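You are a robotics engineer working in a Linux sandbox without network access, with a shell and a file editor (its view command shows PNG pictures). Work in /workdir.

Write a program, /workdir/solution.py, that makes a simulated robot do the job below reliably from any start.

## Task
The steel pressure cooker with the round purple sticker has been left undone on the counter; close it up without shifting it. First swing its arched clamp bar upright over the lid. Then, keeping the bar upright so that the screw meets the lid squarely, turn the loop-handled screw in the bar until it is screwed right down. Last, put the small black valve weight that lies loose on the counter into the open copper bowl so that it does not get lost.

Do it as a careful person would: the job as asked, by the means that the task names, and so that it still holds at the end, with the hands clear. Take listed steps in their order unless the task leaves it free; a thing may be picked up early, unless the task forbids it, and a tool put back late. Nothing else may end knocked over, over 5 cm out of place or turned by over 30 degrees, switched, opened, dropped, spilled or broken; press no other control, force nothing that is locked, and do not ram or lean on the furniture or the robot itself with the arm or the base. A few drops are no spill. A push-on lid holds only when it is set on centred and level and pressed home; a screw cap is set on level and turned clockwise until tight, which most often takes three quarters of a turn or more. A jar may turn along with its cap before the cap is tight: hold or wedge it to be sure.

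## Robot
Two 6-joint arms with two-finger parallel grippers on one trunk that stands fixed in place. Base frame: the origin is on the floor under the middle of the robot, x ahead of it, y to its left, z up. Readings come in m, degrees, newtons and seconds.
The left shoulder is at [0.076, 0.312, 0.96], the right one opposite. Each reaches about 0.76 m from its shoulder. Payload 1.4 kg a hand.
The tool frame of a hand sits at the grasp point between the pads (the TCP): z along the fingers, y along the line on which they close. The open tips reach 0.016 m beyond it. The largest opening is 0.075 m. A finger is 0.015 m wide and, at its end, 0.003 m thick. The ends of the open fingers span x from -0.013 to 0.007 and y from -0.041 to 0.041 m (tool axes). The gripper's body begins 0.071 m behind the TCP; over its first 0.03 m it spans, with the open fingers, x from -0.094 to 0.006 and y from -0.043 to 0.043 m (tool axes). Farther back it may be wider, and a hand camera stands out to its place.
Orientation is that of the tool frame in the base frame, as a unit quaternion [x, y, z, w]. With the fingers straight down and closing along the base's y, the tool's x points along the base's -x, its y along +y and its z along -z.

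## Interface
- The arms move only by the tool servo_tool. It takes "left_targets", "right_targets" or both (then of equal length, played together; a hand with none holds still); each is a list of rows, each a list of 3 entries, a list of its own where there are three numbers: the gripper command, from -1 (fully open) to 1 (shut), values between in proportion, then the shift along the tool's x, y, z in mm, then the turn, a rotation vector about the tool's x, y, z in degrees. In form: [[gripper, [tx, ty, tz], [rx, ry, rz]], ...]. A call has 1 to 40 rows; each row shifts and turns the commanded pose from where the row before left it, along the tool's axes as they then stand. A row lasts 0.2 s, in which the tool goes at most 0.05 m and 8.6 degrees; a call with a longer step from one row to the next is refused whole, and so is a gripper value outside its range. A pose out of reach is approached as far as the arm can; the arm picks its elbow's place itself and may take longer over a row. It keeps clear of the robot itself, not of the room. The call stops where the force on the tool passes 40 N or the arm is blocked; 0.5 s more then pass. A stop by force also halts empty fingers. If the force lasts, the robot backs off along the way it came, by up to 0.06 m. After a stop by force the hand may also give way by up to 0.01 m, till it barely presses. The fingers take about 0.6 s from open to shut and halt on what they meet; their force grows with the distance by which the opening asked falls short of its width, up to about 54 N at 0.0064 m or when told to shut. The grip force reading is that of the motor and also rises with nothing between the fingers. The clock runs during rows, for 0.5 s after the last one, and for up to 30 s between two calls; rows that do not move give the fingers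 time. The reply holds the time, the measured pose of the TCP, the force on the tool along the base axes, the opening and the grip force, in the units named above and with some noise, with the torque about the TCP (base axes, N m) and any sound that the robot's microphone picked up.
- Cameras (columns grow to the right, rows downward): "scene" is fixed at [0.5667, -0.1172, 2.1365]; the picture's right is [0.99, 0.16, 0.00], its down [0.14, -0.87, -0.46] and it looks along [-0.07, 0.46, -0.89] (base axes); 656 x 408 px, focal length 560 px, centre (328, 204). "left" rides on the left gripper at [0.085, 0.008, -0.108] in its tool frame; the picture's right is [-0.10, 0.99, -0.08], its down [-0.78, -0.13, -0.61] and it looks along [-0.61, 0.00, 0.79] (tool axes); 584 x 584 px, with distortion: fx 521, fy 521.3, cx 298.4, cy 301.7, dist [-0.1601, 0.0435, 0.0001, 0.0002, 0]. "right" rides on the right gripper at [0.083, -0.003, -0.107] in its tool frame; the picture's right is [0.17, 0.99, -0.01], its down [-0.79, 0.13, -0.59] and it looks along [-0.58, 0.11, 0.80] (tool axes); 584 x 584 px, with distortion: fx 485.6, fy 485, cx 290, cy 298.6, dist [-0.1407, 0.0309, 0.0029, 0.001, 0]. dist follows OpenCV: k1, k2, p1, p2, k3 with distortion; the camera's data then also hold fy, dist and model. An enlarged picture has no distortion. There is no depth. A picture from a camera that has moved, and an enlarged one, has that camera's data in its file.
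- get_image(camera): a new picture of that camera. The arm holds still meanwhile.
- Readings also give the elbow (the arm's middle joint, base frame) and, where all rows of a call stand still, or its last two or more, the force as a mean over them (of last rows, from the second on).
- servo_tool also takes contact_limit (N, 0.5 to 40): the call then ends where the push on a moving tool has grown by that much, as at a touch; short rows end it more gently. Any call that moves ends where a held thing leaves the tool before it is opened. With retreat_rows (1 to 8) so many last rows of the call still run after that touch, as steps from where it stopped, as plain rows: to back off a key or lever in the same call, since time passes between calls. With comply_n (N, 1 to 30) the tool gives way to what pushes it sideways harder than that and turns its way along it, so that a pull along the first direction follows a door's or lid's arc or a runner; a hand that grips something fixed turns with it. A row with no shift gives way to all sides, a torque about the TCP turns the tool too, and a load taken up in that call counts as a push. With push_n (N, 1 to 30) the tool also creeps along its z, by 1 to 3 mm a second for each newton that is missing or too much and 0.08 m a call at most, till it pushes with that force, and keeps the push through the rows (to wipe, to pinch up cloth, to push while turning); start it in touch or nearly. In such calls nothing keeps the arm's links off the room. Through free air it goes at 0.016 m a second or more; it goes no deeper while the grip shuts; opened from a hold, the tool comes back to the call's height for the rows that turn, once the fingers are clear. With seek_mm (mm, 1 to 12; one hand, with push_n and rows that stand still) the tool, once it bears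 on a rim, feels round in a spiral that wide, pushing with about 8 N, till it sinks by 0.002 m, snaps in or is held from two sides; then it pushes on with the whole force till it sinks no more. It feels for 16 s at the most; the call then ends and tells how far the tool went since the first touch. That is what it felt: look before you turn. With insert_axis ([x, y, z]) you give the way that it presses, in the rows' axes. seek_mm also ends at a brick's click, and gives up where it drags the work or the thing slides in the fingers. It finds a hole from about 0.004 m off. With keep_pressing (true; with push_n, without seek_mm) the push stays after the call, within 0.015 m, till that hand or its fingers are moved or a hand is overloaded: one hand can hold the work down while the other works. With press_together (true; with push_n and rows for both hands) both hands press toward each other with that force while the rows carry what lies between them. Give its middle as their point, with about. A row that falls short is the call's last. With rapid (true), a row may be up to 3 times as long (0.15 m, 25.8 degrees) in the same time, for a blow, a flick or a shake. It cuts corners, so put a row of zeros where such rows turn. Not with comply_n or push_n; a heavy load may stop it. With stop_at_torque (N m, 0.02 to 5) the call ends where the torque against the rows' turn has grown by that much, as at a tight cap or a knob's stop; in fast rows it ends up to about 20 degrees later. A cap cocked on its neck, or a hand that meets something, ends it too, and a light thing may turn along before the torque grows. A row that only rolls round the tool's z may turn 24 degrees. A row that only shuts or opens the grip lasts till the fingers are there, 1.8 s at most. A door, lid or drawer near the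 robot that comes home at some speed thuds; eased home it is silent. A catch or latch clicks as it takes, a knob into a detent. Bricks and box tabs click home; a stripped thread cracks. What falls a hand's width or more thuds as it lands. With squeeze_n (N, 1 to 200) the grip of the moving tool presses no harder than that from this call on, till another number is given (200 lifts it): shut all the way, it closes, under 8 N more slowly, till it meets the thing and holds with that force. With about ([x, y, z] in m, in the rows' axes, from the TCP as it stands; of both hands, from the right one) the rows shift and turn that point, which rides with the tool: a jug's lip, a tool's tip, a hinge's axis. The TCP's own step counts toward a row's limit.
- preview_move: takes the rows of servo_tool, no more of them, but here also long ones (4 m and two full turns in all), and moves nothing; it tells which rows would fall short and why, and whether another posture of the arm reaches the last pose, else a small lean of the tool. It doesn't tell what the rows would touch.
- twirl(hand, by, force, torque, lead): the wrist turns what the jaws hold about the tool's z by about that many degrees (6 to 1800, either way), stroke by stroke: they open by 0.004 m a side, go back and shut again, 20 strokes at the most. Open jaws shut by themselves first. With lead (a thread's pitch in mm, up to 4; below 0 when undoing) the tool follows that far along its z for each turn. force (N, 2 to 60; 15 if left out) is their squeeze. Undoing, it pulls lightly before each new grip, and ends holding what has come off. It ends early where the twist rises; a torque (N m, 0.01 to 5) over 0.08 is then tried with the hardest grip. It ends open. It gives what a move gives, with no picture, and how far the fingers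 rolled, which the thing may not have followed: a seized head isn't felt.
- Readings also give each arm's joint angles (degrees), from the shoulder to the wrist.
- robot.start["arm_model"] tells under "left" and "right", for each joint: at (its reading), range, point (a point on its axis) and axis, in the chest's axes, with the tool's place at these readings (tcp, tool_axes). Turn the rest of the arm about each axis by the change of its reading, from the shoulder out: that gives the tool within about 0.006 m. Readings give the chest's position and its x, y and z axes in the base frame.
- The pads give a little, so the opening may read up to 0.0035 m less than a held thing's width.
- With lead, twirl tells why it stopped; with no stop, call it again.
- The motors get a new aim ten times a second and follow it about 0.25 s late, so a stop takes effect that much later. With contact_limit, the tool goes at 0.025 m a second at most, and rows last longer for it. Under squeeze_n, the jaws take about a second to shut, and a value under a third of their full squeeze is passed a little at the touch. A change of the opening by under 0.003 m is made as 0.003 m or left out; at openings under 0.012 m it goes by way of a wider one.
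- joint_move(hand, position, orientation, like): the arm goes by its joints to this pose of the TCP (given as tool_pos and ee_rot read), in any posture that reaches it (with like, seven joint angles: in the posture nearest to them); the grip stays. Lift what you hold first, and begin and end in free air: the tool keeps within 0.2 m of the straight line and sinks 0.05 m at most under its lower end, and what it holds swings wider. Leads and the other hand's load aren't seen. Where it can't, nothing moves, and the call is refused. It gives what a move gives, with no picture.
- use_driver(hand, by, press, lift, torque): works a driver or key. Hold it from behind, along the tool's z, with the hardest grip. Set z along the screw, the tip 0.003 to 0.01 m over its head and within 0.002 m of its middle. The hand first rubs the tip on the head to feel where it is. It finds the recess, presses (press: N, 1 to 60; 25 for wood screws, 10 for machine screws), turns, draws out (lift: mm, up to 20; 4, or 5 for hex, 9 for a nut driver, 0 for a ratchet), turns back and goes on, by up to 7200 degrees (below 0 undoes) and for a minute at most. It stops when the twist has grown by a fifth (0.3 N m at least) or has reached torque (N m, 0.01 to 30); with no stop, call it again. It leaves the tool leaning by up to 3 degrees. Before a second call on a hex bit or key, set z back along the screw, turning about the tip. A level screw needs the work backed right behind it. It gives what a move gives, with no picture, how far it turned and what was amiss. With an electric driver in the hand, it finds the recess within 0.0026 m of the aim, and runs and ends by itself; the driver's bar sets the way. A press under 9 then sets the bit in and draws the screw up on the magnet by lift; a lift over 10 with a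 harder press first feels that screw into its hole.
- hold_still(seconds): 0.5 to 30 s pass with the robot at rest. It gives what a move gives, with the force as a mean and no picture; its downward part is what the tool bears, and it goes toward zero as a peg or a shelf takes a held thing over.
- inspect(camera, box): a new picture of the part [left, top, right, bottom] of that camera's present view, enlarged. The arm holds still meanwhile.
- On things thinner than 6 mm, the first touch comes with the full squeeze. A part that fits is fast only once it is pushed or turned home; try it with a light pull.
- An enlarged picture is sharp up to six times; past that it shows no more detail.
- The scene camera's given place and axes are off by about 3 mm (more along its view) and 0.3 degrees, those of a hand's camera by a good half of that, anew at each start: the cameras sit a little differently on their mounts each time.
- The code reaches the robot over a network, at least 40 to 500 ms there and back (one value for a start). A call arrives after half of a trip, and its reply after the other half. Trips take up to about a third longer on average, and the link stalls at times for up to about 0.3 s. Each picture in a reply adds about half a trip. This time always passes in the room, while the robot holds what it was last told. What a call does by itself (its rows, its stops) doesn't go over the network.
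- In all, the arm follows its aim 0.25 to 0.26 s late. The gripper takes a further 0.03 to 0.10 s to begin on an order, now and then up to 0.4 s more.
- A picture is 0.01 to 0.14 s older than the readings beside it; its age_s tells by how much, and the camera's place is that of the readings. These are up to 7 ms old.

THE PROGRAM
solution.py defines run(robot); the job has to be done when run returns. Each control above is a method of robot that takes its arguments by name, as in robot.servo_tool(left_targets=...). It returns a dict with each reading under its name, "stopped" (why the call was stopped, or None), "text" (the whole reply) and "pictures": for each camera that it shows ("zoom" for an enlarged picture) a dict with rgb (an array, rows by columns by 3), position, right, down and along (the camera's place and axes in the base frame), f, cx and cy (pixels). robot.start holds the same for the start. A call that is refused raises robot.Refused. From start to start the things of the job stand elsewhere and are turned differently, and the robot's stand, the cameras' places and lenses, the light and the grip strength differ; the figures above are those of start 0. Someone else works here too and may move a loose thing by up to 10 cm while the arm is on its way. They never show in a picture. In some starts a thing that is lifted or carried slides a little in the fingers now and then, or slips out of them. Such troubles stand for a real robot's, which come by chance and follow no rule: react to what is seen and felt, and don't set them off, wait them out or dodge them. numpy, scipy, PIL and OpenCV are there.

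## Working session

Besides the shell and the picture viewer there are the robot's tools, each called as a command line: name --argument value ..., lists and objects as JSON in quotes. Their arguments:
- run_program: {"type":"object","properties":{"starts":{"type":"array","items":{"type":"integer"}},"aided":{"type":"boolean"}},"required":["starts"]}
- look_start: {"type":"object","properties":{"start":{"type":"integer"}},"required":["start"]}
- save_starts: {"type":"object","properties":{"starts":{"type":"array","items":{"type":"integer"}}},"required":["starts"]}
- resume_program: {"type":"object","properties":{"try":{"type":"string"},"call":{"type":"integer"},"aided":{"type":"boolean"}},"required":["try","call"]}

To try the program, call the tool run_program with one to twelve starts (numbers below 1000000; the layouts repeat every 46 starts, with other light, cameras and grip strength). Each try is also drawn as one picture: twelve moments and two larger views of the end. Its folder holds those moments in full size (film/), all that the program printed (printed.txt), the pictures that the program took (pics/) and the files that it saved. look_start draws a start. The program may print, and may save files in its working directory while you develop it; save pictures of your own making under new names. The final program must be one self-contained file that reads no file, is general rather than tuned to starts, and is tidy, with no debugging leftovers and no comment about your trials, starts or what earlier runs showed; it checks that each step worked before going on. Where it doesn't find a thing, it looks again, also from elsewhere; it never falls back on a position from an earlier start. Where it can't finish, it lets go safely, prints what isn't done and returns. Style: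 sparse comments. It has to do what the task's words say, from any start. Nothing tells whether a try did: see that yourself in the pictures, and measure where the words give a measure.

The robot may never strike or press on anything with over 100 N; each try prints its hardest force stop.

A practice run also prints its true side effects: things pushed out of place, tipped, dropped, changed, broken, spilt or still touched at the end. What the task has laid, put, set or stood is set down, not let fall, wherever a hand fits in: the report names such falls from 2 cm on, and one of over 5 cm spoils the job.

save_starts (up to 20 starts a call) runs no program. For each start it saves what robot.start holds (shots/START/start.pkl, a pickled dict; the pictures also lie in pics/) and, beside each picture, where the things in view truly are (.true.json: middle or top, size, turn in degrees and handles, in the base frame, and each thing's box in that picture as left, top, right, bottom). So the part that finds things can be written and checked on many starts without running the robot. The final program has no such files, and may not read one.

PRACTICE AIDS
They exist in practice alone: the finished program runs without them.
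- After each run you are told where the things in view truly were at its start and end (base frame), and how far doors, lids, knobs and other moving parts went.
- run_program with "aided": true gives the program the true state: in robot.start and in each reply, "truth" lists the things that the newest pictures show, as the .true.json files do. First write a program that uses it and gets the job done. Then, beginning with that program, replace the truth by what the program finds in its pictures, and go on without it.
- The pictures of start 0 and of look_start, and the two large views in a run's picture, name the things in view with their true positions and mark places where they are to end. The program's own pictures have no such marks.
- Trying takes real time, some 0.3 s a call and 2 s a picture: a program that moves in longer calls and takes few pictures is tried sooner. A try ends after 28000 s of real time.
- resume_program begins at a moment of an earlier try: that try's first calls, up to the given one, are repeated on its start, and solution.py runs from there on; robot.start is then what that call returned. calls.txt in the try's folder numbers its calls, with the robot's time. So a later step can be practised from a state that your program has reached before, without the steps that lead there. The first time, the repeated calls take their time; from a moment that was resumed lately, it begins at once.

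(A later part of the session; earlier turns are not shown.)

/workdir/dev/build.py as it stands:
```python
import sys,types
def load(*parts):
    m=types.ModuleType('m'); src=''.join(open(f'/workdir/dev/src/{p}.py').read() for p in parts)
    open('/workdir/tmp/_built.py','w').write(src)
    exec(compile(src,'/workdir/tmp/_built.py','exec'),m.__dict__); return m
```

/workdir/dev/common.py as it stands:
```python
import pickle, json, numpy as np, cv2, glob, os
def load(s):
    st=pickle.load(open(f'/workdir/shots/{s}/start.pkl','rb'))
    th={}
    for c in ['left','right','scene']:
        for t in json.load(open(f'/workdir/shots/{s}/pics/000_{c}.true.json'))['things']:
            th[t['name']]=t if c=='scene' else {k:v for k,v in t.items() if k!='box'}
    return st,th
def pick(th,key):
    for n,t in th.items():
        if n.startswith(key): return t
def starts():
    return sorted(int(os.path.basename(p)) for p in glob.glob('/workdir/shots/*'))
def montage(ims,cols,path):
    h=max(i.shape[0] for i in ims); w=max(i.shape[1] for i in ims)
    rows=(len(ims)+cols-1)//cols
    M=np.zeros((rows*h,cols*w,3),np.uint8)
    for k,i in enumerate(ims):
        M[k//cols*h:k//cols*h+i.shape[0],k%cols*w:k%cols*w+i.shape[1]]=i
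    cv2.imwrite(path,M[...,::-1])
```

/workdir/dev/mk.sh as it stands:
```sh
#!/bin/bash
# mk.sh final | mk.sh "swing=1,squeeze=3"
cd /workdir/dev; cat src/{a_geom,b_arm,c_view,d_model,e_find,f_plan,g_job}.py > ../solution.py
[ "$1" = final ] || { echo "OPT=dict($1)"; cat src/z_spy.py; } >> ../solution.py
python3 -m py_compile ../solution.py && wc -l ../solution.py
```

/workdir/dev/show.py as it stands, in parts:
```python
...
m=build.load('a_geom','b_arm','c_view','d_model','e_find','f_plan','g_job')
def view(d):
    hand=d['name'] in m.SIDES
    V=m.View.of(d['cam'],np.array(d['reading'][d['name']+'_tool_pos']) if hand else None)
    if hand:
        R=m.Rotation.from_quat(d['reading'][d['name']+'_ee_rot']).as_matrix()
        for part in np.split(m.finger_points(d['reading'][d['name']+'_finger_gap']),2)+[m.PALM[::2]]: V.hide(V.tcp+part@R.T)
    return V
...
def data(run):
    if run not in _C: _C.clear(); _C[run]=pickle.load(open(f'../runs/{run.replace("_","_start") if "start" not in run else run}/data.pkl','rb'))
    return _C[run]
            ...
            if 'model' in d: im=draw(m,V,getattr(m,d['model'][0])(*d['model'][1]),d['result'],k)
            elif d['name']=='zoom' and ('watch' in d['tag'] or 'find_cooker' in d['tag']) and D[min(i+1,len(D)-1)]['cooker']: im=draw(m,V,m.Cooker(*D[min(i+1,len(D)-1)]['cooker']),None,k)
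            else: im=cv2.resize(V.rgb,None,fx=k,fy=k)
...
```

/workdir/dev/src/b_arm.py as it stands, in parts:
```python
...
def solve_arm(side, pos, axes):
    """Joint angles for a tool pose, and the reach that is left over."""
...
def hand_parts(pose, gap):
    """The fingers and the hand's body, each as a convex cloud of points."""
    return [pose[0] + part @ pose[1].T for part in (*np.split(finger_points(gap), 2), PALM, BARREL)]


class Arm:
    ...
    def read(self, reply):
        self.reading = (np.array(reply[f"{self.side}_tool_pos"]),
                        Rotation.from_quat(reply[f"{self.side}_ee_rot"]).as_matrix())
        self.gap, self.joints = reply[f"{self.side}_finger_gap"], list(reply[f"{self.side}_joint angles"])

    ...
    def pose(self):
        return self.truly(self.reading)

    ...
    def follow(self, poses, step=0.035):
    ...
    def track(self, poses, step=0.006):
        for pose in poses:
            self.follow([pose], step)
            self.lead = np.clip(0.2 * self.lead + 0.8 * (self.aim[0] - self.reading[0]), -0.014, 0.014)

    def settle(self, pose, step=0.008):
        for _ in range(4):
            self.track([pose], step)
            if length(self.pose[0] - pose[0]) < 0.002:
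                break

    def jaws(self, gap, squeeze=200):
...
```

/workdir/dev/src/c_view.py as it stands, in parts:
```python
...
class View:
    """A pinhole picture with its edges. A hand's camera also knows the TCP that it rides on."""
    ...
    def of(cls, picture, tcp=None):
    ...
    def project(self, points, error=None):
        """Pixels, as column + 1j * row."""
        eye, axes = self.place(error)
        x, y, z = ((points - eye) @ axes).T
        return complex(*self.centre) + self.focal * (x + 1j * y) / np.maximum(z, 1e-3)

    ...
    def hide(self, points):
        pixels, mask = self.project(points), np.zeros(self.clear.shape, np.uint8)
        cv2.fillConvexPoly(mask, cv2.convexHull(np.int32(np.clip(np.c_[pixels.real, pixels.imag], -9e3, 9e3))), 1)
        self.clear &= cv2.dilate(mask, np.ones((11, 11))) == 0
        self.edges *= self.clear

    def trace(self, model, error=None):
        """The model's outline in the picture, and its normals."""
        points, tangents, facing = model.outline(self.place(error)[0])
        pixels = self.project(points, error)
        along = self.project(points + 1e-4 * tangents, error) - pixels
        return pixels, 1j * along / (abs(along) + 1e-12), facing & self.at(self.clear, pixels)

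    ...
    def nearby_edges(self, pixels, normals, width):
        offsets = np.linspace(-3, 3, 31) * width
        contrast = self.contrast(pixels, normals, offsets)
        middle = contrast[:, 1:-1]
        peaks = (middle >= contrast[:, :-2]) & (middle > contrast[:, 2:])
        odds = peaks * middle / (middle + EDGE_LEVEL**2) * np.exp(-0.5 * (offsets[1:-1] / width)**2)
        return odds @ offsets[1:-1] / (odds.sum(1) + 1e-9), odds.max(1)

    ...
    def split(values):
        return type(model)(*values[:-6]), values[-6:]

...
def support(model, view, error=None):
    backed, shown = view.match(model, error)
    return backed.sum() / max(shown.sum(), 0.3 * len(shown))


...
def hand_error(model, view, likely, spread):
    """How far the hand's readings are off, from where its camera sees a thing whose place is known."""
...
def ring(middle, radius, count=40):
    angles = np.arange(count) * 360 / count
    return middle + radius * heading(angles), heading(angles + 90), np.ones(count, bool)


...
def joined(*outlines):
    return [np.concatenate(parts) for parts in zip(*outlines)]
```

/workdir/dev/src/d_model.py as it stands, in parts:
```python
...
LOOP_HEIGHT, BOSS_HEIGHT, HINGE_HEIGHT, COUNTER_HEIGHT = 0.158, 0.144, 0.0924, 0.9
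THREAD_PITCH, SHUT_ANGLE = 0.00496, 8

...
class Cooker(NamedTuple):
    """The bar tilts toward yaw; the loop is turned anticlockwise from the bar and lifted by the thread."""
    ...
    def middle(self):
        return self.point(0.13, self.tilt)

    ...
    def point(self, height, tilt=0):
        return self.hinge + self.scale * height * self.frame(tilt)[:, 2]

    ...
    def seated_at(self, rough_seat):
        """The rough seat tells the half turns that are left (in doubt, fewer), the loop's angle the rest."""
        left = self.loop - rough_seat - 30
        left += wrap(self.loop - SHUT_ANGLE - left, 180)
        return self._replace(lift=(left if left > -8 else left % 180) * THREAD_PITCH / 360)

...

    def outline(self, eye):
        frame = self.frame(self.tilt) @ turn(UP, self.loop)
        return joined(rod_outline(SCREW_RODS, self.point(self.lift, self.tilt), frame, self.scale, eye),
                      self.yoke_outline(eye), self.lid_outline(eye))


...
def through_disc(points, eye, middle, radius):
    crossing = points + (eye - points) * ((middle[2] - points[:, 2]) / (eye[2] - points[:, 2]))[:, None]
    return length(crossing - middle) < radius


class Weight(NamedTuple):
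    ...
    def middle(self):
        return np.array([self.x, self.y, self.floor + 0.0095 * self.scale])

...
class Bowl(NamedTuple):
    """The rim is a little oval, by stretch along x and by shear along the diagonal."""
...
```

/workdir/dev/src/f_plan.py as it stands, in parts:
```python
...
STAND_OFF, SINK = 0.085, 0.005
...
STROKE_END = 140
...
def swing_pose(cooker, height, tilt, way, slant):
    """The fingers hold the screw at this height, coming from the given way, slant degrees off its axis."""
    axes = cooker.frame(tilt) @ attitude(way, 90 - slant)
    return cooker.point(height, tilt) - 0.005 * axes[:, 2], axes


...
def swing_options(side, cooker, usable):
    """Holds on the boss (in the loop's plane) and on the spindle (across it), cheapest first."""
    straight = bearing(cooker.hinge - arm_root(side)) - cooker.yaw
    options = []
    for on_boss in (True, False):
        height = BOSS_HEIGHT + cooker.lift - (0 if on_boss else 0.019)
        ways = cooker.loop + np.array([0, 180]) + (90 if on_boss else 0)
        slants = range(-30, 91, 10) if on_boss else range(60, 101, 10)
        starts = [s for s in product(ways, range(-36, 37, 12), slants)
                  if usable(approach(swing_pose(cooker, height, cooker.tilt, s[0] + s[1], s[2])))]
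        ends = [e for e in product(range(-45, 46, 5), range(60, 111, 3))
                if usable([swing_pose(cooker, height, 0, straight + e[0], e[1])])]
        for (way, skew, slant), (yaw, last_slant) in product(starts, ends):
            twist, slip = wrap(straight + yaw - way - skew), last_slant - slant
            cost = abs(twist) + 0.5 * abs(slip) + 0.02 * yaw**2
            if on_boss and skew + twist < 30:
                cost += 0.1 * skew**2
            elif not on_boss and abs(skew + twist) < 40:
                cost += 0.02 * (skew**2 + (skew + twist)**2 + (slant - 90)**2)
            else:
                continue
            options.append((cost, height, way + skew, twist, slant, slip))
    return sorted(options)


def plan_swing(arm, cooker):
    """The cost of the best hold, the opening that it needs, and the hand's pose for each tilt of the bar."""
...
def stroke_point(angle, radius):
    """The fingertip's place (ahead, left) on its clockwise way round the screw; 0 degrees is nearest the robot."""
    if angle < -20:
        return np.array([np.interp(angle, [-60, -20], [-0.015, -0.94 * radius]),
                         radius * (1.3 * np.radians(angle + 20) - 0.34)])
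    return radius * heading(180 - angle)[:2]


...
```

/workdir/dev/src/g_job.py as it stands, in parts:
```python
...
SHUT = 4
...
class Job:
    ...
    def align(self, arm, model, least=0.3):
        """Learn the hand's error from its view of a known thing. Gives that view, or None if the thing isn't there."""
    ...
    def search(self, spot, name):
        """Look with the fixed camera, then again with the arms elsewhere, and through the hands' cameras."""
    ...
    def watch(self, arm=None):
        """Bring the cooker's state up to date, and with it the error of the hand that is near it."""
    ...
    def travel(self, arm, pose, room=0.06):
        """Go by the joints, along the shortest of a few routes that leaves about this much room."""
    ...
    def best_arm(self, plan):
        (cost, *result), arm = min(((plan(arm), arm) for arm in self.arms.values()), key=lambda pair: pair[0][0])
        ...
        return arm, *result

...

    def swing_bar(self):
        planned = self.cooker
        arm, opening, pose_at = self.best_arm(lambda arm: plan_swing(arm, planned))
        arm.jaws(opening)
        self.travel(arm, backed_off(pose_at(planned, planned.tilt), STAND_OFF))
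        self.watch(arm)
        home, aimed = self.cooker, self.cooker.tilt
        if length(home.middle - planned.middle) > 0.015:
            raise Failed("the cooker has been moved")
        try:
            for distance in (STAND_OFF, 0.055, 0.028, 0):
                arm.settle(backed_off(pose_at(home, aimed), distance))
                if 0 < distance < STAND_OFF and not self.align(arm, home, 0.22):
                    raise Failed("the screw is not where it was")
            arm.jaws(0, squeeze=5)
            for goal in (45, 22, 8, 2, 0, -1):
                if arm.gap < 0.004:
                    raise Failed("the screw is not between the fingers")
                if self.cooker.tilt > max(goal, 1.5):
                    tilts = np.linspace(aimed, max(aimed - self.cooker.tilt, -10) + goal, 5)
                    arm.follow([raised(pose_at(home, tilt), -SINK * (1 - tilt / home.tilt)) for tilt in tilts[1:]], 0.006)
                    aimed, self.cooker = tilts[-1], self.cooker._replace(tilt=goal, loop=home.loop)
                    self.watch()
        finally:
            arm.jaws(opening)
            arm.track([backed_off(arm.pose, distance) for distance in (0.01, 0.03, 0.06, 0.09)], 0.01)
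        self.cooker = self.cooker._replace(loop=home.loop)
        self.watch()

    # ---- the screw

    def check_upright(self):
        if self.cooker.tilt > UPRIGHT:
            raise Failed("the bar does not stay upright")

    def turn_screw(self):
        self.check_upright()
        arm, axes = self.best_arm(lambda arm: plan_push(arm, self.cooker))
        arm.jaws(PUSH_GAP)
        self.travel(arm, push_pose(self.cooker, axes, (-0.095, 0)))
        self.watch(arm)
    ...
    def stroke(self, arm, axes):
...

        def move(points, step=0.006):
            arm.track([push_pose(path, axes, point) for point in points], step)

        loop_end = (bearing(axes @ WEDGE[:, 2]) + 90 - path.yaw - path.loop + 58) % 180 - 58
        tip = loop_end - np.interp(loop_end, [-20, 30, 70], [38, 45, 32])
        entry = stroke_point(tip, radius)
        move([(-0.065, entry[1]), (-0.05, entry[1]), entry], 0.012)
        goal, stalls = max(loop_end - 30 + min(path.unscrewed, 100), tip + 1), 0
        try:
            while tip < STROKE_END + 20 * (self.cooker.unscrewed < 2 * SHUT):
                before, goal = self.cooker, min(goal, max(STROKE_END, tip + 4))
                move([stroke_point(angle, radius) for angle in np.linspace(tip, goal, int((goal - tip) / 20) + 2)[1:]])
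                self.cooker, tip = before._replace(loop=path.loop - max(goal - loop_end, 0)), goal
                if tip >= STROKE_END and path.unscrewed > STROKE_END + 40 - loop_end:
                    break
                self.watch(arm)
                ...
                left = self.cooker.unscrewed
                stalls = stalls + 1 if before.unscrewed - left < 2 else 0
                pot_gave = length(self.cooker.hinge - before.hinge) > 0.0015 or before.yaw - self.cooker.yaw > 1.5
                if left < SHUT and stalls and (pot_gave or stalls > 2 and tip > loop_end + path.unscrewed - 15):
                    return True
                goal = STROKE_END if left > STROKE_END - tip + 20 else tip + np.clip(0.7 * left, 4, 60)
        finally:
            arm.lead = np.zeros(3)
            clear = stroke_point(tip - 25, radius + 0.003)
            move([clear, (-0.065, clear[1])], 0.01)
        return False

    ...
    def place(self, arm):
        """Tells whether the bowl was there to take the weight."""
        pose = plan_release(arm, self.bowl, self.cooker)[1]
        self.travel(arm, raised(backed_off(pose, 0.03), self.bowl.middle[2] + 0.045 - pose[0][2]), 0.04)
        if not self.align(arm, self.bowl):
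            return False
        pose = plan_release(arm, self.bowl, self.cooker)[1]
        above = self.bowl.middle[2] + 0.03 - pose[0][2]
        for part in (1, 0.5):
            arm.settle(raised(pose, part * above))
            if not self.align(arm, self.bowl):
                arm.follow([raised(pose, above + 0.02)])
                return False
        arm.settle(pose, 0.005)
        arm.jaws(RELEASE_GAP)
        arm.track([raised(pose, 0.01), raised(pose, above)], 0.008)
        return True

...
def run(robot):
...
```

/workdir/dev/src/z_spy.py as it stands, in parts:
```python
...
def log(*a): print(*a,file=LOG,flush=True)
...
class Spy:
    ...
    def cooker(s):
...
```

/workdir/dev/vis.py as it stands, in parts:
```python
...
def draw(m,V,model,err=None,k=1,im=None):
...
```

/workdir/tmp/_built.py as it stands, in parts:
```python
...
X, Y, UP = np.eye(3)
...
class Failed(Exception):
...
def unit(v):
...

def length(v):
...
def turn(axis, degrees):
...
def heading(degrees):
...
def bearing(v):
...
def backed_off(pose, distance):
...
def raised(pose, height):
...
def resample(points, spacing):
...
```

```bash
cd /workdir; cp -r dev/src tmp/src_016; cat > dev/lg.py <<'E'
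# lg.py run... : compact trace of true state per look
import sys,re,glob
for a in sys.argv[1:]:
    for p in sorted(glob.glob('/workdir/runs/%s/log.txt'%(a.replace('_','_start') if '_' in a else a+'_*'))):
        o=[]; last=None; lifts=[]; wrong=0
        for l in open(p):
            w=l.split(); k=re.search(r'seen (\S+)/(\S+)\(lift(\S+)\) true (\S*)',l)
            if k:
                t=(k[4] if '/' in k[4] else '%.0f/%s/0mm/0'%(float(k[1]),k[2])).replace('-0','0').replace('mm','').split('/')
                if 'err' in l: lifts.append(int(k[2])+int(k[3])-int(t[1])); wrong+=abs(int(k[2])-int(t[1]))>8
                s=(t[0],t[2],t[3])
                if s!=last: o.append('%s:%s'%(w[1],'/'.join(t)))
                last=s
            if w[0] in('swing_bar','stroke'): o.append('|')
            if 'FAILED' in l and 'FAILED' not in ''.join(o[-1:]) or 'UNSEEN' in l or 'STOP' in l: o.append('<%s %s %s>'%(w[0],w[1],l[l.find('FAILED'):][:60].strip() if 'FAILED' in l else 'UNSEEN' if 'UNSEEN' in l else l[9:70].strip()))
        print(p.split('/')[-2],' '.join(o),'LIFT',lifts and (min(lifts),sorted(lifts)[len(lifts)//2],max(lifts)),'wrong',wrong)
E
python3 dev/lg.py 016; grep -A22 'close_cooker' runs/016_start16/log.txt | cut -c1-140; grep -B14 '^ turn_screw' runs/016_start16/log.txt | cut -c1-140
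```

```text
016_start16 12:70/1023/0/0 23:51/1023/1/0 25:22/1023/1/0 27:9/1023/1/0 29:3/1022/1/0 31:1/1022/1/0 | | 59:0/977/1/0 | 93:0/716/1/-1 | | | | 196:0/0/4/-3 199:0/0/7/-7 | LIFT (-33, 23, 171) wrong 0
016_start2 12:70/1023/0/0 25:47/998/3/5 27:20/998/4/6 29:7/998/5/7 31:3/998/5/8 33:1/998/6/8 39:1/998/5/8 | 58:0/910/5/7 | 72:1/814/5/7 83:0/736/5/7 | | | 141:1/268/5/7 152:0/191/5/7 | 186:0/0/4/7 | LIFT (-23, 7, 160) wrong 0
016_start28 12:70/1023/0/0 31:49/985/3/6 33:19/985/5/10 35:7/988/6/11 37:2/991/7/12 39:1/992/7/12 45:2/1004/7/12 | | 65:0/970/7/12 | | | | | 202:0/0/2/5 | LIFT (-352, -24, 340) wrong 0
016_start44 12:70/1023/0/0 25:53/1022/4/-4 27:21/1022/4/-4 29:9/1022/4/-4 31:5/1022/4/-4 33:3/1021/4/-4 35:2/1020/4/-4 | 63:0/940/4/-4 | 84:1/792/4/-6 | 96:0/690/4/-6 107:1/609/6/-8 | 119:0/513/6/-8 130:1/434/6/-9 | 143:0/333/6/-9 154:1/250/6/-9 | 166:0/154/6/-9 177:2/74/7/-11 182:0/28/7/-11 191:0/0/8/-11 194:0/0/8/-12 | LIFT (-69, -26, 13) wrong 0
close_cooker 204  
travel 205  right [37, -45, 110, 50, 91, 0] gap 5.2 
 spot_bowl 215  sup 0.57 [0.784, 0.11, 0.972, 1.08, 0.018, -0.002] 
 weight_in_bowl 216  False
 spot_weight 218  sup 0.82 [0.528, 0.109, 0.972, 1.08, -0.091, 0.0] true [0.53, 0.103, 0.974] 0 
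   travel 220  left [22, 7, 90, 33, 89, 1] gap 43.9 
   align 221  err [-2, 5, 7] [-4, 4, 2] sup 0.79 Weight 
   align 224  err [-2, 5, 7] [-5, 5, 2] sup 0.84 Weight 
   align 226  err [-3, 5, 7] [-6, 7, 2] sup 0.80 Weight 
  pick 229  left [23, 10, 95, 25, 91, 1] gap 21.1 
   travel 230  left [15, 55, 27, 29, 91, 0] gap 21.1 
   align 231  err [1, -1, 5] [-15, 14, -2] sup 0.73 Bowl 
   align 236  err [4, -1, 3] [-18, 16, -2] sup 0.36 Bowl 
   align 241  err [4, 0, 5] [-18, 16, -1] sup 0.38 Bowl 
  place 247  left [15, 62, 22, 27, 92, -2] gap 32.0 True
 carry 247  
 travel 248  left [16, -44, 109, 49, 90, 0] gap 32.0 
 spot_bowl 251  sup 0.55 [0.78, 0.114, 0.972, 1.08, 0.016, 0.0] 
 weight_in_bowl 252  True
stow_weight 252  
  stroke 145  skew 35 False
  watch 149 seen 0.3/264(lift+35) true 0/264/1mm/-1 err [13, 9, -8] [-33, 38, -3] sup 0.60 
   watch 160 seen -0.1/181(lift-3) true -0/182/1mm/-1 err [13, 6, -9] [-29, 38, -8] sup 0.48 
  stroke 168  skew 35 False
  watch 171 seen 0.2/78(lift+34) true 0/78/1mm/-1 err [13, 9, -8] [-33, 39, 0] sup 0.64 
   watch 181 seen -0.1/9(lift-31) true -0/10/1mm/-1 err [14, 6, -8] [-28, 38, -3] sup 0.48 
   watch 184 seen -0.2/5(lift+11) true -0/6/1mm/-1 err [13, 6, -8] [-29, 37, -5] sup 0.49 
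   watch 187 seen -0.0/1(lift-27) true -0/1/1mm/-1 err [14, 6, -8] [-27, 37, -6] sup 0.48 
   watch 190 seen -0.2/-6(lift+29) true -0/0/1mm/-1 err [13, 6, -8] [-30, 37, -10] sup 0.50 
   watch 193 seen -0.0/-0(lift-5) true -0/0/1mm/-1 err [13, 7, -8] [-28, 39, -9] sup 0.49 
   watch 196 seen -0.1/-5(lift-7) true -0/0/4mm/-3 err [13, 9, -8] [-29, 39, -12] sup 0.51 
   watch 199 seen -0.1/-4(lift+40) true -0/0/7mm/-7 err [12, 10, -8] [-30, 38, -13] sup 0.49 
  stroke 201  skew 28 True
  watch 204 seen 0.0/-5(lift+15) true 0/0/7mm/-7 err [12, 8, -8] [-31, 41, -13] sup 0.51 
 turn_screw 204  
```

```bash
cd /workdir/dev; grep -h 'Bowl' ../runs/016_*/log.txt | cut -c1-90; python3 - <<'E'
s=open('show.py').read()
a=s.index("def view(d):"); b=s.index("_C={}")
s=s[:a]+'''def reading(d,k): return np.array(d['reading'][k+'_tool_pos']),m.Rotation.from_quat(d['reading'][k+'_ee_rot']).as_matrix()
def view(d):
    k=d.get('camera') or d['name']; hand=k in m.SIDES
    V=m.View.of(d['cam'],reading(d,k)[0] if hand else None)
    if hand:
        for part in m.hand_parts(reading(d,k),d['reading'][k+'_finger_gap'])[:3]: V.hide(part)
    else:
        for k,(e,_,g) in (d['arms'] or {}).items():
            p,R=reading(d,k)
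            for part in m.hand_parts((p+e[:3],m.turn(e[3:],1)@R),0)[2:]: V.hide(part)
    return V
'''+s[b:]
s=s.replace("            elif d['name']=='zoom' and ('watch'","            elif 'after' in d: im=draw(m,V,m.Cooker(*d['after']),None,k)\n            elif d['name']=='zoom' and ('watch'")
open('show.py','w').write(s)
E
python3 show.py 016_16:226,231,236,241,251 016_2:$(grep -h 'Weight\|Bowl' ../runs/016_start2/log.txt | awk '{print $2}' | sed -n '3p;4p;6p' | paste -sd,)
```

```text
   align 231  err [1, -1, 5] [-15, 14, -2] sup 0.73 Bowl 
   align 236  err [4, -1, 3] [-18, 16, -2] sup 0.36 Bowl 
   align 241  err [4, 0, 5] [-18, 16, -1] sup 0.38 Bowl 
   align 227  err [-10, -3, 10] [-7, -17, 12] sup 0.70 Bowl 
   align 232  err [-10, -3, 2] [1, -1, 12] sup 0.72 Bowl 
   align 237  err [-10, -2, 3] [3, -9, 12] sup 0.63 Bowl 
   align 237  err [4, -18, -4] [-29, 30, 24] sup 0.68 Bowl 
   align 242  err [2, -17, -7] [-29, 28, 24] sup 0.60 Bowl 
   align 247  err [4, -14, -5] [-28, 24, 24] sup 0.59 Bowl 
   align 227  err [-3, 12, -26] [35, 42, 17] sup 0.65 Bowl 
   align 232  err [-2, 14, -27] [35, 49, 18] sup 0.69 Bowl 
   align 237  err [-3, 15, -26] [37, 51, 18] sup 0.32 Bowl 
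```

View /workdir/tmp/a.png

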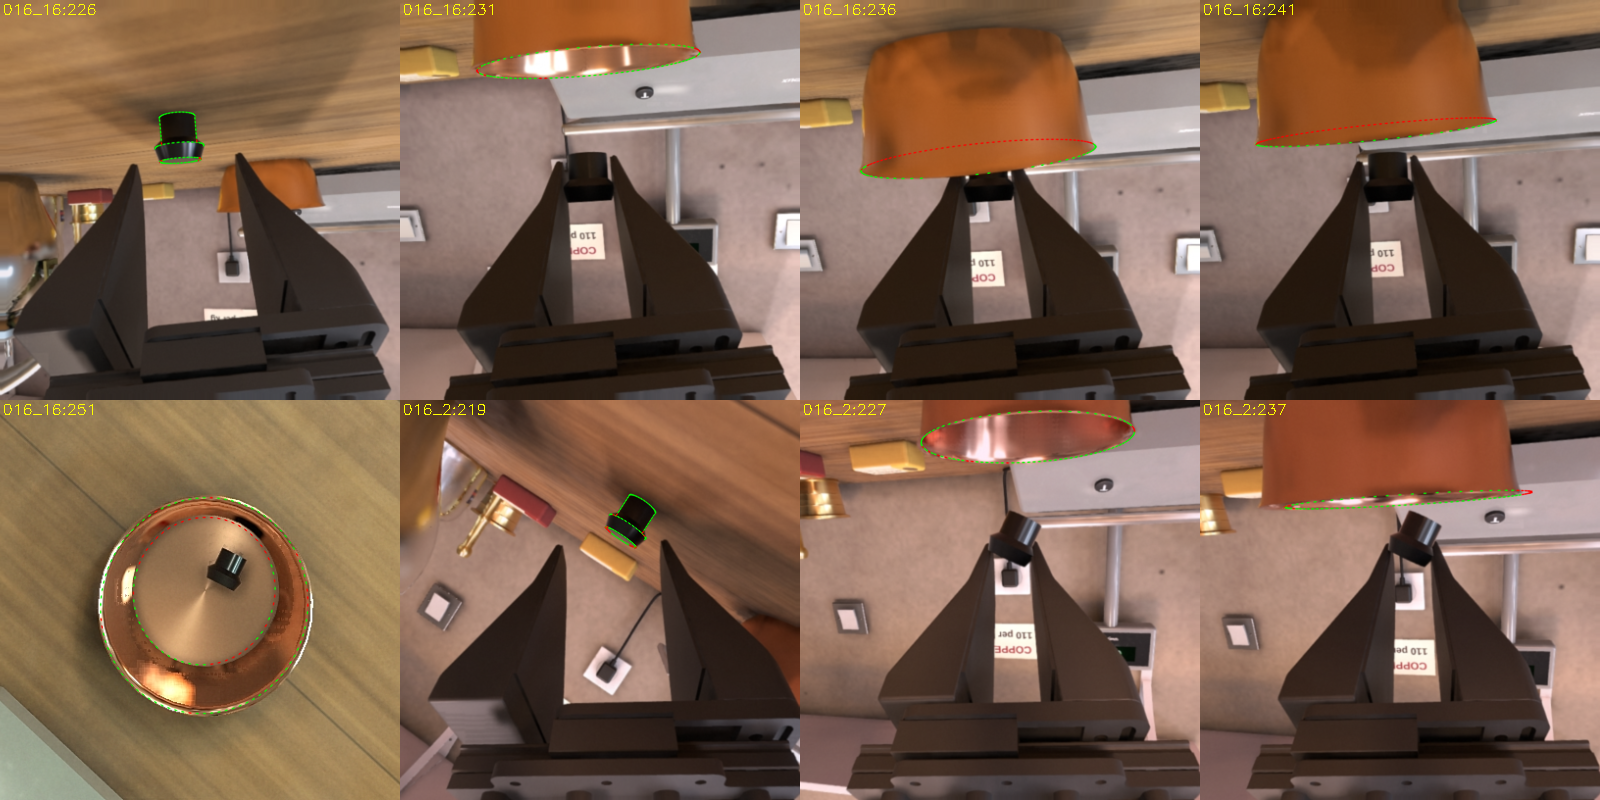

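```bash
cd /workdir/dev; cat > sent.py <<'E'
from show import *
run=sys.argv[1]; a,b=map(int,sys.argv[2:4])
S=pickle.load(open('../runs/%s/sent.pkl'%run.replace('_','_start'),'rb'))
for e in S:
    if a<=e['n']<=b:
        ja,sp=m.solve_arm(e['side'],*e['aim']); jr=m.solve_arm(e['side'],*e['reading'])[0]
        print(e['n'],'aim',np.int32((e['aim'][0]+e['error'][:3])*1000),'is',np.int32((e['reading'][0]+e['error'][:3])*1000),'lead',np.int32(e['lead']*1000),'sp%.0f'%(sp*1000),'dj',(ja-jr).round(1),'g%.0f'%(e['gap']*1000))
E
python3 sent.py 016_16 230 247; python3 - <<'E'
p='src/d_model.py'; s=open(p).read()
a=s.index("    def outline(self, eye):\n        base, tangents, _ = ring(self.middle - 0.047")
s=s[:a]+'''    def wall_outline(self, eye, side):
        depths, radii = self.scale * BOWL_WALL.T
        view = eye - self.middle
        cosine = (radii + np.gradient(radii, depths) * (view[2] - depths)) / length(view[:2])
        around = bearing(view) + side * np.degrees(np.arccos(cosine.clip(-1, 1)))
        points = self.middle + depths[:, None] * UP + radii[:, None] * heading(around)
        return points, unit(np.gradient(points, axis=0)), abs(cosine) < 0.9

    def outline(self, eye):
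        rim, tangents, _ = ring(self.middle, 0.058 * self.scale, 90)
        near = np.sum((eye - rim) * (rim - self.middle), axis=1) > 0
        base, along, _ = ring(self.middle - 0.047 * self.scale * UP, 0.0415 * self.scale, 60)
        above = eye[2] > self.middle[2]
        points, tangents, facing = joined((rim, tangents, near | above), self.wall_outline(eye, 1), self.wall_outline(eye, -1),
                                          (base, along, above & through_disc(base, eye, self.middle, 0.054 * self.scale)))
        oval = np.array([[self.stretch, self.shear, 0], [self.shear, -self.stretch, 0], [0, 0, 0]])
        return points + (points - self.middle) @ oval, tangents, facing


'''
s=s.replace("THREAD_PITCH, SHUT_ANGLE =","BOWL_WALL = resample([(-0.048, 0.043), (-0.034, 0.052), (-0.018, 0.056), (-0.003, 0.057)], 0.002)\nTHREAD_PITCH, SHUT_ANGLE =")
open(p,'w').write(s)
E
cat > t17.py <<'E'
from show import *
ims=[]; G=[]
for run in ('016_16','016_2','016_44','016_28'):
    for d in data(run):
        if d.get('model',[0])[0]=='Bowl' and d['name'] in m.SIDES:
            V=view(d); b=m.Bowl(*d['model'][1]); e,doubt,_=d['arms'][d['name']]; e=m.hand_error(b,V,e,doubt*m.ERROR_SPREAD)
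            p,n,sh=V.trace(b,e); k=len(m.BOWL_WALL); dep=m.length(b.middle-V.eye); print(run,d['n'],np.int32(e[:3]*1000),e[3:].round(1),'%.2f'%m.support(b,V,e))
            for j,sg in((0,1),(1,-1)):
                s=slice(90+j*k,90+j*k+k); gap,tr=V.nearby_edges(p[s],n[s],2); out=np.sign(((p[s]-V.project(b.middle,e))*n[s].conj()).real)
                G.append(np.where(sh[s]&(tr>.15),gap*out*dep/V.focal*1000,np.nan))
            ims.append(draw(m,V,b,e,1)[:200])
print(np.nanmedian(G,0).round(1)); montage(ims,3,'../tmp/a.png')
E
python3 t17.py
```

```text
230 aim [ 713  128 1080] is [ 712  126 1084] lead [0 0 0] sp5 dj [-0.2 -0.9  2.7 -1.8 -0.1 -0.2] g21
232 aim [ 735  122 1051] is [ 732  120 1061] lead [0 0 0] sp1 dj [-0.1  1.1  0.  -0.8  0.3 -0.5] g21
233 aim [ 739  123 1043] is [ 736  121 1053] lead [ 2  1 -8] sp1 dj [-0.2  1.1  0.  -1.   0.1 -0.6] g21
234 aim [ 740  124 1042] is [ 738  122 1040] lead [ 3  2 -9] sp1 dj [-0.2 -0.   0.  -0.8  0.1 -0.2] g21
235 aim [ 736  125 1051] is [ 737  122 1037] lead [2 2 0] sp1 dj [-0.2 -1.2  0.  -0.1  0.1 -0.1] g21
237 aim [ 738  124 1052] is [ 739  122 1038] lead [ 0  2 11] sp1 dj [-0.  -1.1  0.  -0.4  0.3 -0.4] g21
238 aim [ 737  123 1054] is [ 738  122 1047] lead [ 0  1 13] sp1 dj [ 0.  -0.5  0.  -0.4  0.3 -0.5] g21
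239 aim [ 739  122 1049] is [ 738  122 1049] lead [0 1 8] sp1 dj [ 0.1  0.2  0.  -0.9  0.5 -0.4] g21
240 aim [ 741  121 1043] is [ 739  121 1047] lead [1 0 2] sp1 dj [ 0.1  0.7  0.  -1.2  0.6 -0.3] g21
242 aim [ 745  120 1028] is [ 748  119 1030] lead [ 2  0 -2] sp5 dj [ 0.  -1.4  2.6 -0.4  0.1 -0.2] g21
243 aim [ 740  121 1028] is [ 745  120 1030] lead [-2  0 -2] sp9 dj [ 0.  -1.6  2.6 -0.1  0.1 -0.1] g21
244 aim [ 738  121 1029] is [ 743  121 1030] lead [-4  1 -1] sp10 dj [ 0.1 -1.3  2.   0.1  0.2 -0.1] g21
245 aim [ 738  121 1029] is [ 743  121 1030] lead [-4  0 -1] sp10 dj [ 0.1 -1.3  2.   0.2  0.1 -0.1] g32
246 aim [ 738  121 1039] is [ 738  121 1049] lead [-4  0 -1] sp7 dj [ 0.1 -0.1  1.7 -0.7  0.2  0. ] g32
247 aim [ 741  120 1046] is [ 741  120 1049] lead [-1  0 -8] sp1 dj [ 0.1  0.3  0.  -0.1  0.3  0. ] g32
016_16 231 [0 0 5] [-1.4  1.5 -0.1] 0.69
016_16 236 [0 0 2] [-1.7  1.9 -0.1] 0.57
016_16 241 [0 1 4] [-1.8  1.9 -0.1] 0.62
016_2 227 [-11  -2  10] [-0.8 -1.6  1.2] 0.68
016_2 232 [-8  4  3] [-0.1 -1.7  1.4] 0.63
016_2 237 [-7  5  3] [ 0.3 -0.9  1.4] 0.69
016_44 227 [ -6  11 -25] [3.2 4.6 1.7] 0.56
016_44 232 [ -6  16 -27] [3.5 5.  1.9] 0.56
016_44 237 [ -8  16 -27] [3.6 5.3 1.9] 0.51
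016_28 237 [  3 -17  -4] [-2.7  3.   2.4] 0.66
016_28 242 [  2 -16  -6] [-2.5  3.   2.4] 0.59
016_28 247 [  3 -13  -5] [-2.6  2.6  2.4] 0.54
[ 0.7  0.5  0.1 -0.1 -0.2  0.6  1.   0.5  0.2  0.   0.   0.   0.  -0.2 -0.4 -0.5 -0.6 -0.5 -0.2  0.   0.   0.4  0.1  0.2  0.1]
```

View /workdir/tmp/a.png

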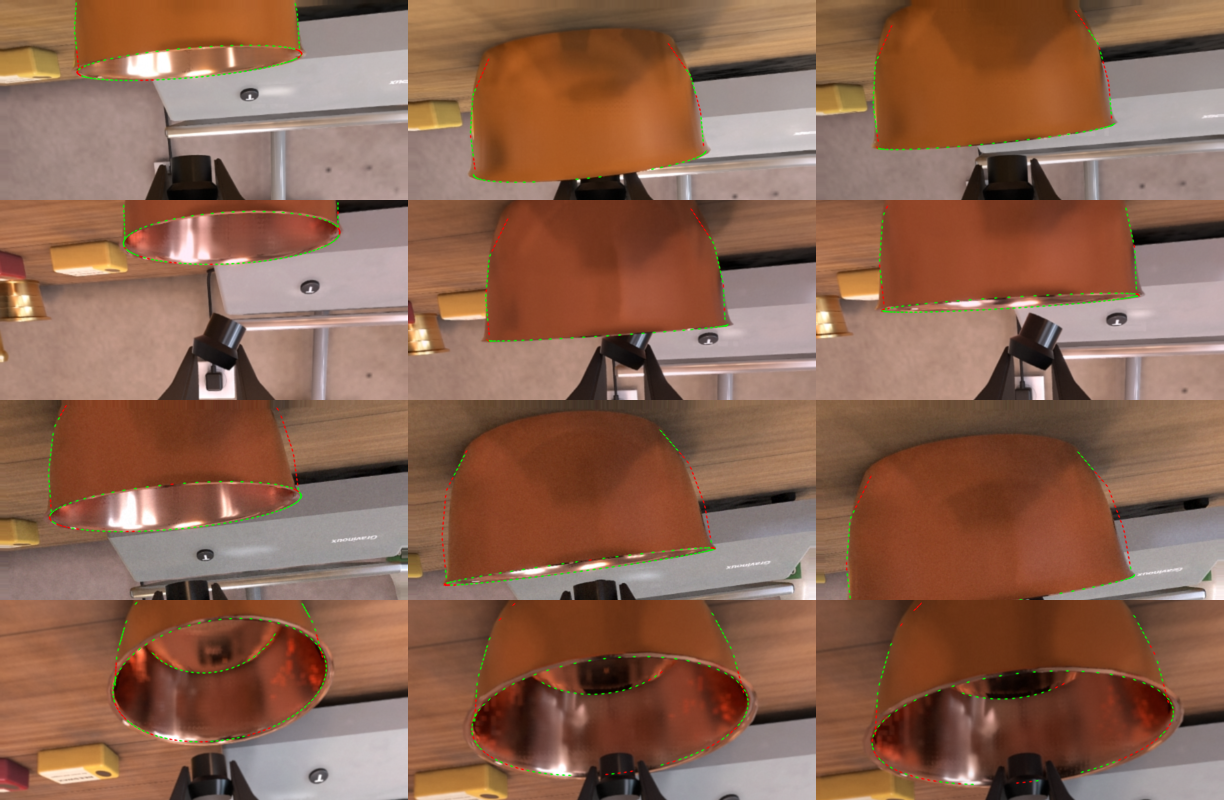

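```bash
cd /workdir/dev; sed -i 's/(-0.034, 0.052), (-0.018, 0.056), (-0.003, 0.057)/(-0.034, 0.0515), (-0.018, 0.0545), (-0.004, 0.056)/' src/d_model.py; cat > t18.py <<'E'
from show import *
from PIL import Image,ImageDraw
rows=[]
for run in sys.argv[1:]:
    S=pickle.load(open('../runs/%s/sent.pkl'%run.replace('_','_start'),'rb')); S=[e for e in S if 'stow' in e['tag'] or 'screw' in e['tag']][-75:]
    A=np.array([m.solve_arm(e['side'],*e['aim'])[0] for e in S]); R=np.array([np.delete(e['joints'],2) for e in S]); im=np.full((330,750,3),255,np.uint8)
    for k,j in enumerate((0,1,2,3)):
        y0=40+k*82; cv2.line(im,(0,y0),(750,y0),(180,180,180))
        for i in range(1,len(S)):
            d=np.clip(A[i,j]-A[i-1,j],-2.5,2.5); cv2.line(im,(i*10,y0),(i*10,int(y0-d*15)),(150,200,255),5); cv2.circle(im,(i*10,int(y0-np.clip(A[i,j]-R[i,j],-2.6,2.6)*15)),2,(200,0,0),-1)
    rows.append(im)
montage(rows,2,'../tmp/a.png')
E
python3 t18.py 016_16 016_2 016_28 016_44
```

```text
(no output)
```

View /workdir/tmp/a.png

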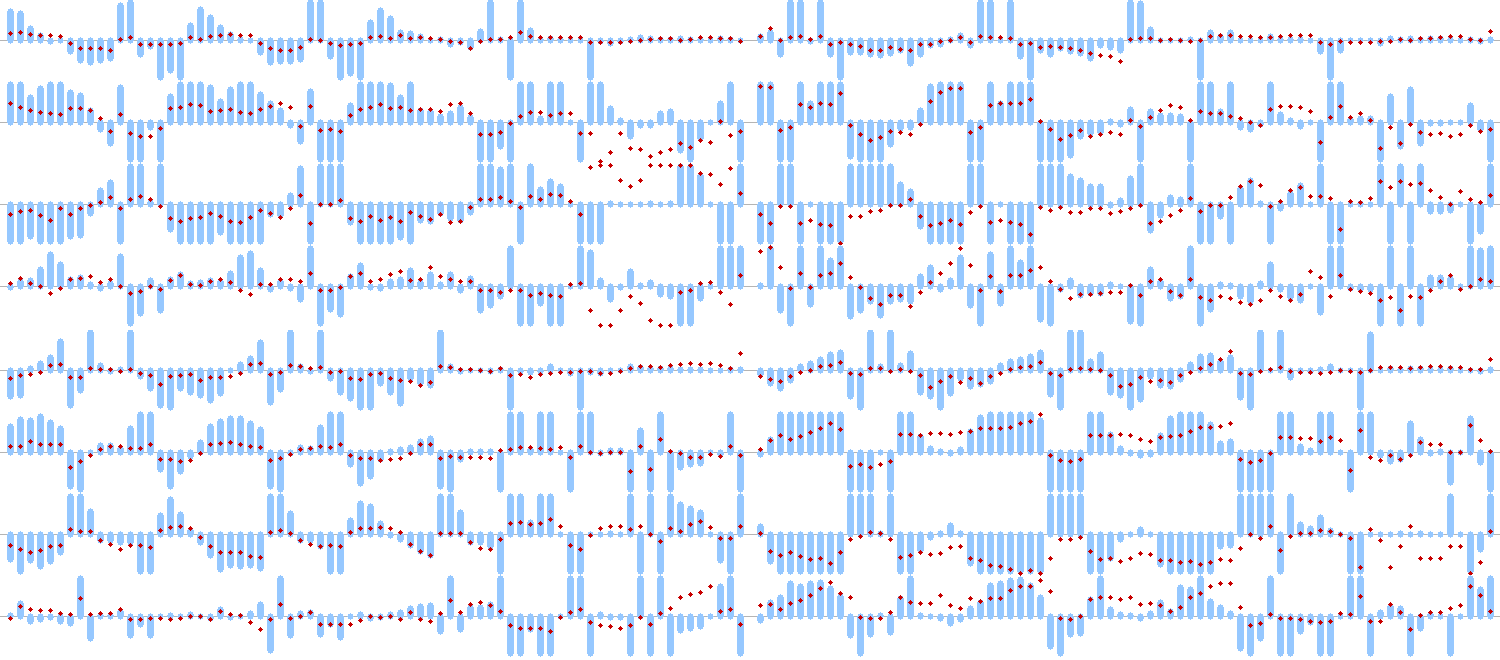

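```bash
cd /workdir/dev; python3 - <<'E'
p='src/g_job.py'; s=open(p).read()
a=s.index("    def swing_bar"); b=s.index("    # ---- the screw")
s=s[:a]+'''    def swing_bar(self):
        planned = self.cooker
        arm, opening, pose_at = self.best_arm(lambda arm: plan_swing(arm, planned))
        arm.jaws(opening)
        self.travel(arm, backed_off(pose_at(planned, planned.tilt), STAND_OFF))
        self.watch(arm)
        home = self.cooker
        if length(home.middle - planned.middle) > 0.015:
            raise Failed("the cooker has been moved")
        try:
            for distance in (STAND_OFF, 0.055, 0.028, 0):
                arm.settle(backed_off(pose_at(home, home.tilt), distance))
                if 0 < distance < STAND_OFF and not self.align(arm, home, 0.22):
                    raise Failed("the screw is not where it was")
            arm.jaws(0, squeeze=5)
            self.lift_bar(arm, home, pose_at)
        finally:
            arm.jaws(opening)
            arm.track([backed_off(arm.pose, distance) for distance in (0.01, 0.03, 0.06, 0.09)], 0.01)
        self.cooker = self.cooker._replace(loop=home.loop)
        self.watch()

    def lift_bar(self, arm, home, pose_at):
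        """Follow the bar's arc; wherever the pot begins to slide, the hand gives way by as much."""
        aimed, give = home.tilt, np.zeros(3)
        self.watch()
        for goal in (56, 40, 22, 8, 2, 0, -1):
            seen = self.cooker
            if arm.gap < 0.004:
                raise Failed("the screw is not between the fingers")
            if seen.tilt > 15:
                give += np.clip(home.point(0.13, seen.tilt) - seen.middle, -0.007, 0.007)
            if seen.tilt > max(goal, 1.5):
                tilts = np.linspace(aimed, max(aimed - seen.tilt, -10) + goal, 5)[1:]
                poses = [raised(pose_at(home, tilt), -SINK * (1 - tilt / home.tilt)) for tilt in tilts]
                arm.follow([(pos + give, axes) for pos, axes in poses], 0.006)
                aimed, self.cooker = tilts[-1], seen._replace(tilt=goal, loop=home.loop)
                self.watch()

'''+s[b:]
a=s.index("        goal, stalls = max("); b=s.index("        finally:\n            arm.lead = np.zeros(3)")
s=s[:a]+'''        shut_at, mark = loop_end + path.unscrewed, None
        last = shut_at + 25 if shut_at < STROKE_END + 30 else STROKE_END
        goal = max(min(shut_at - 30, loop_end + 70, last), tip + 1)
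        try:
            while tip < last:
                move([stroke_point(angle, radius) for angle in np.linspace(tip, goal, int((goal - tip) / 20) + 2)[1:]])
                self.cooker, tip = self.cooker._replace(loop=path.loop - max(goal - loop_end, 0)), goal
                if tip == last:
                    break
                self.watch(arm)
                self.check_upright()
                seen = self.cooker
                if mark and (length(seen.hinge - mark.hinge) > 0.0012 or mark.yaw - seen.yaw > 1.2):
                    break
                mark = None if seen.unscrewed > 90 else mark or (seen if seen.unscrewed < SHUT else None)
                step = np.clip(0.7 * min(seen.unscrewed, shut_at - tip - 10), 4, 60) if shut_at < last else 180
                goal = min(tip + step, last)
'''+s[b:]
s=s.replace('''            move([clear, (-0.065, clear[1])], 0.01)
        return False''','''            move([clear, (-0.065, clear[1])], 0.01)
        return mark is not None''')
s=s.replace("clear = stroke_point(tip - 25, radius + 0.003)","clear = stroke_point(min(tip, STROKE_END) - 25, radius + 0.003)")
s=s.replace('''            arm.settle(raised(pose, part * above))
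''','''            arm.track([raised(pose, part * above)])
''').replace("for part in (1, 0.5):","for part in (1, 0.6):")
open(p,'w').write(s)
p='src/d_model.py'; s=open(p).read()
s=s.replace("left if left > -8 else","left if left > -22 else"); open(p,'w').write(s)
p='src/f_plan.py'; s=open(p).read()
s=s.replace("return cooker.point(height, tilt) - 0.005 * axes[:, 2], axes","return cooker.point(height, tilt) - 0.007 * axes[:, 2], axes").replace("(0 if on_boss else 0.019)","(0 if on_boss else 0.021)"); open(p,'w').write(s)
p='src/b_arm.py'; s=open(p).read()
s=s.replace("if length(self.pose[0] - pose[0]) < 0.002:","if length(self.pose[0] - pose[0]) < 0.0025:"); open(p,'w').write(s)
E
./mk.sh "collect=1"
```

```text
1391 ../solution.py
```

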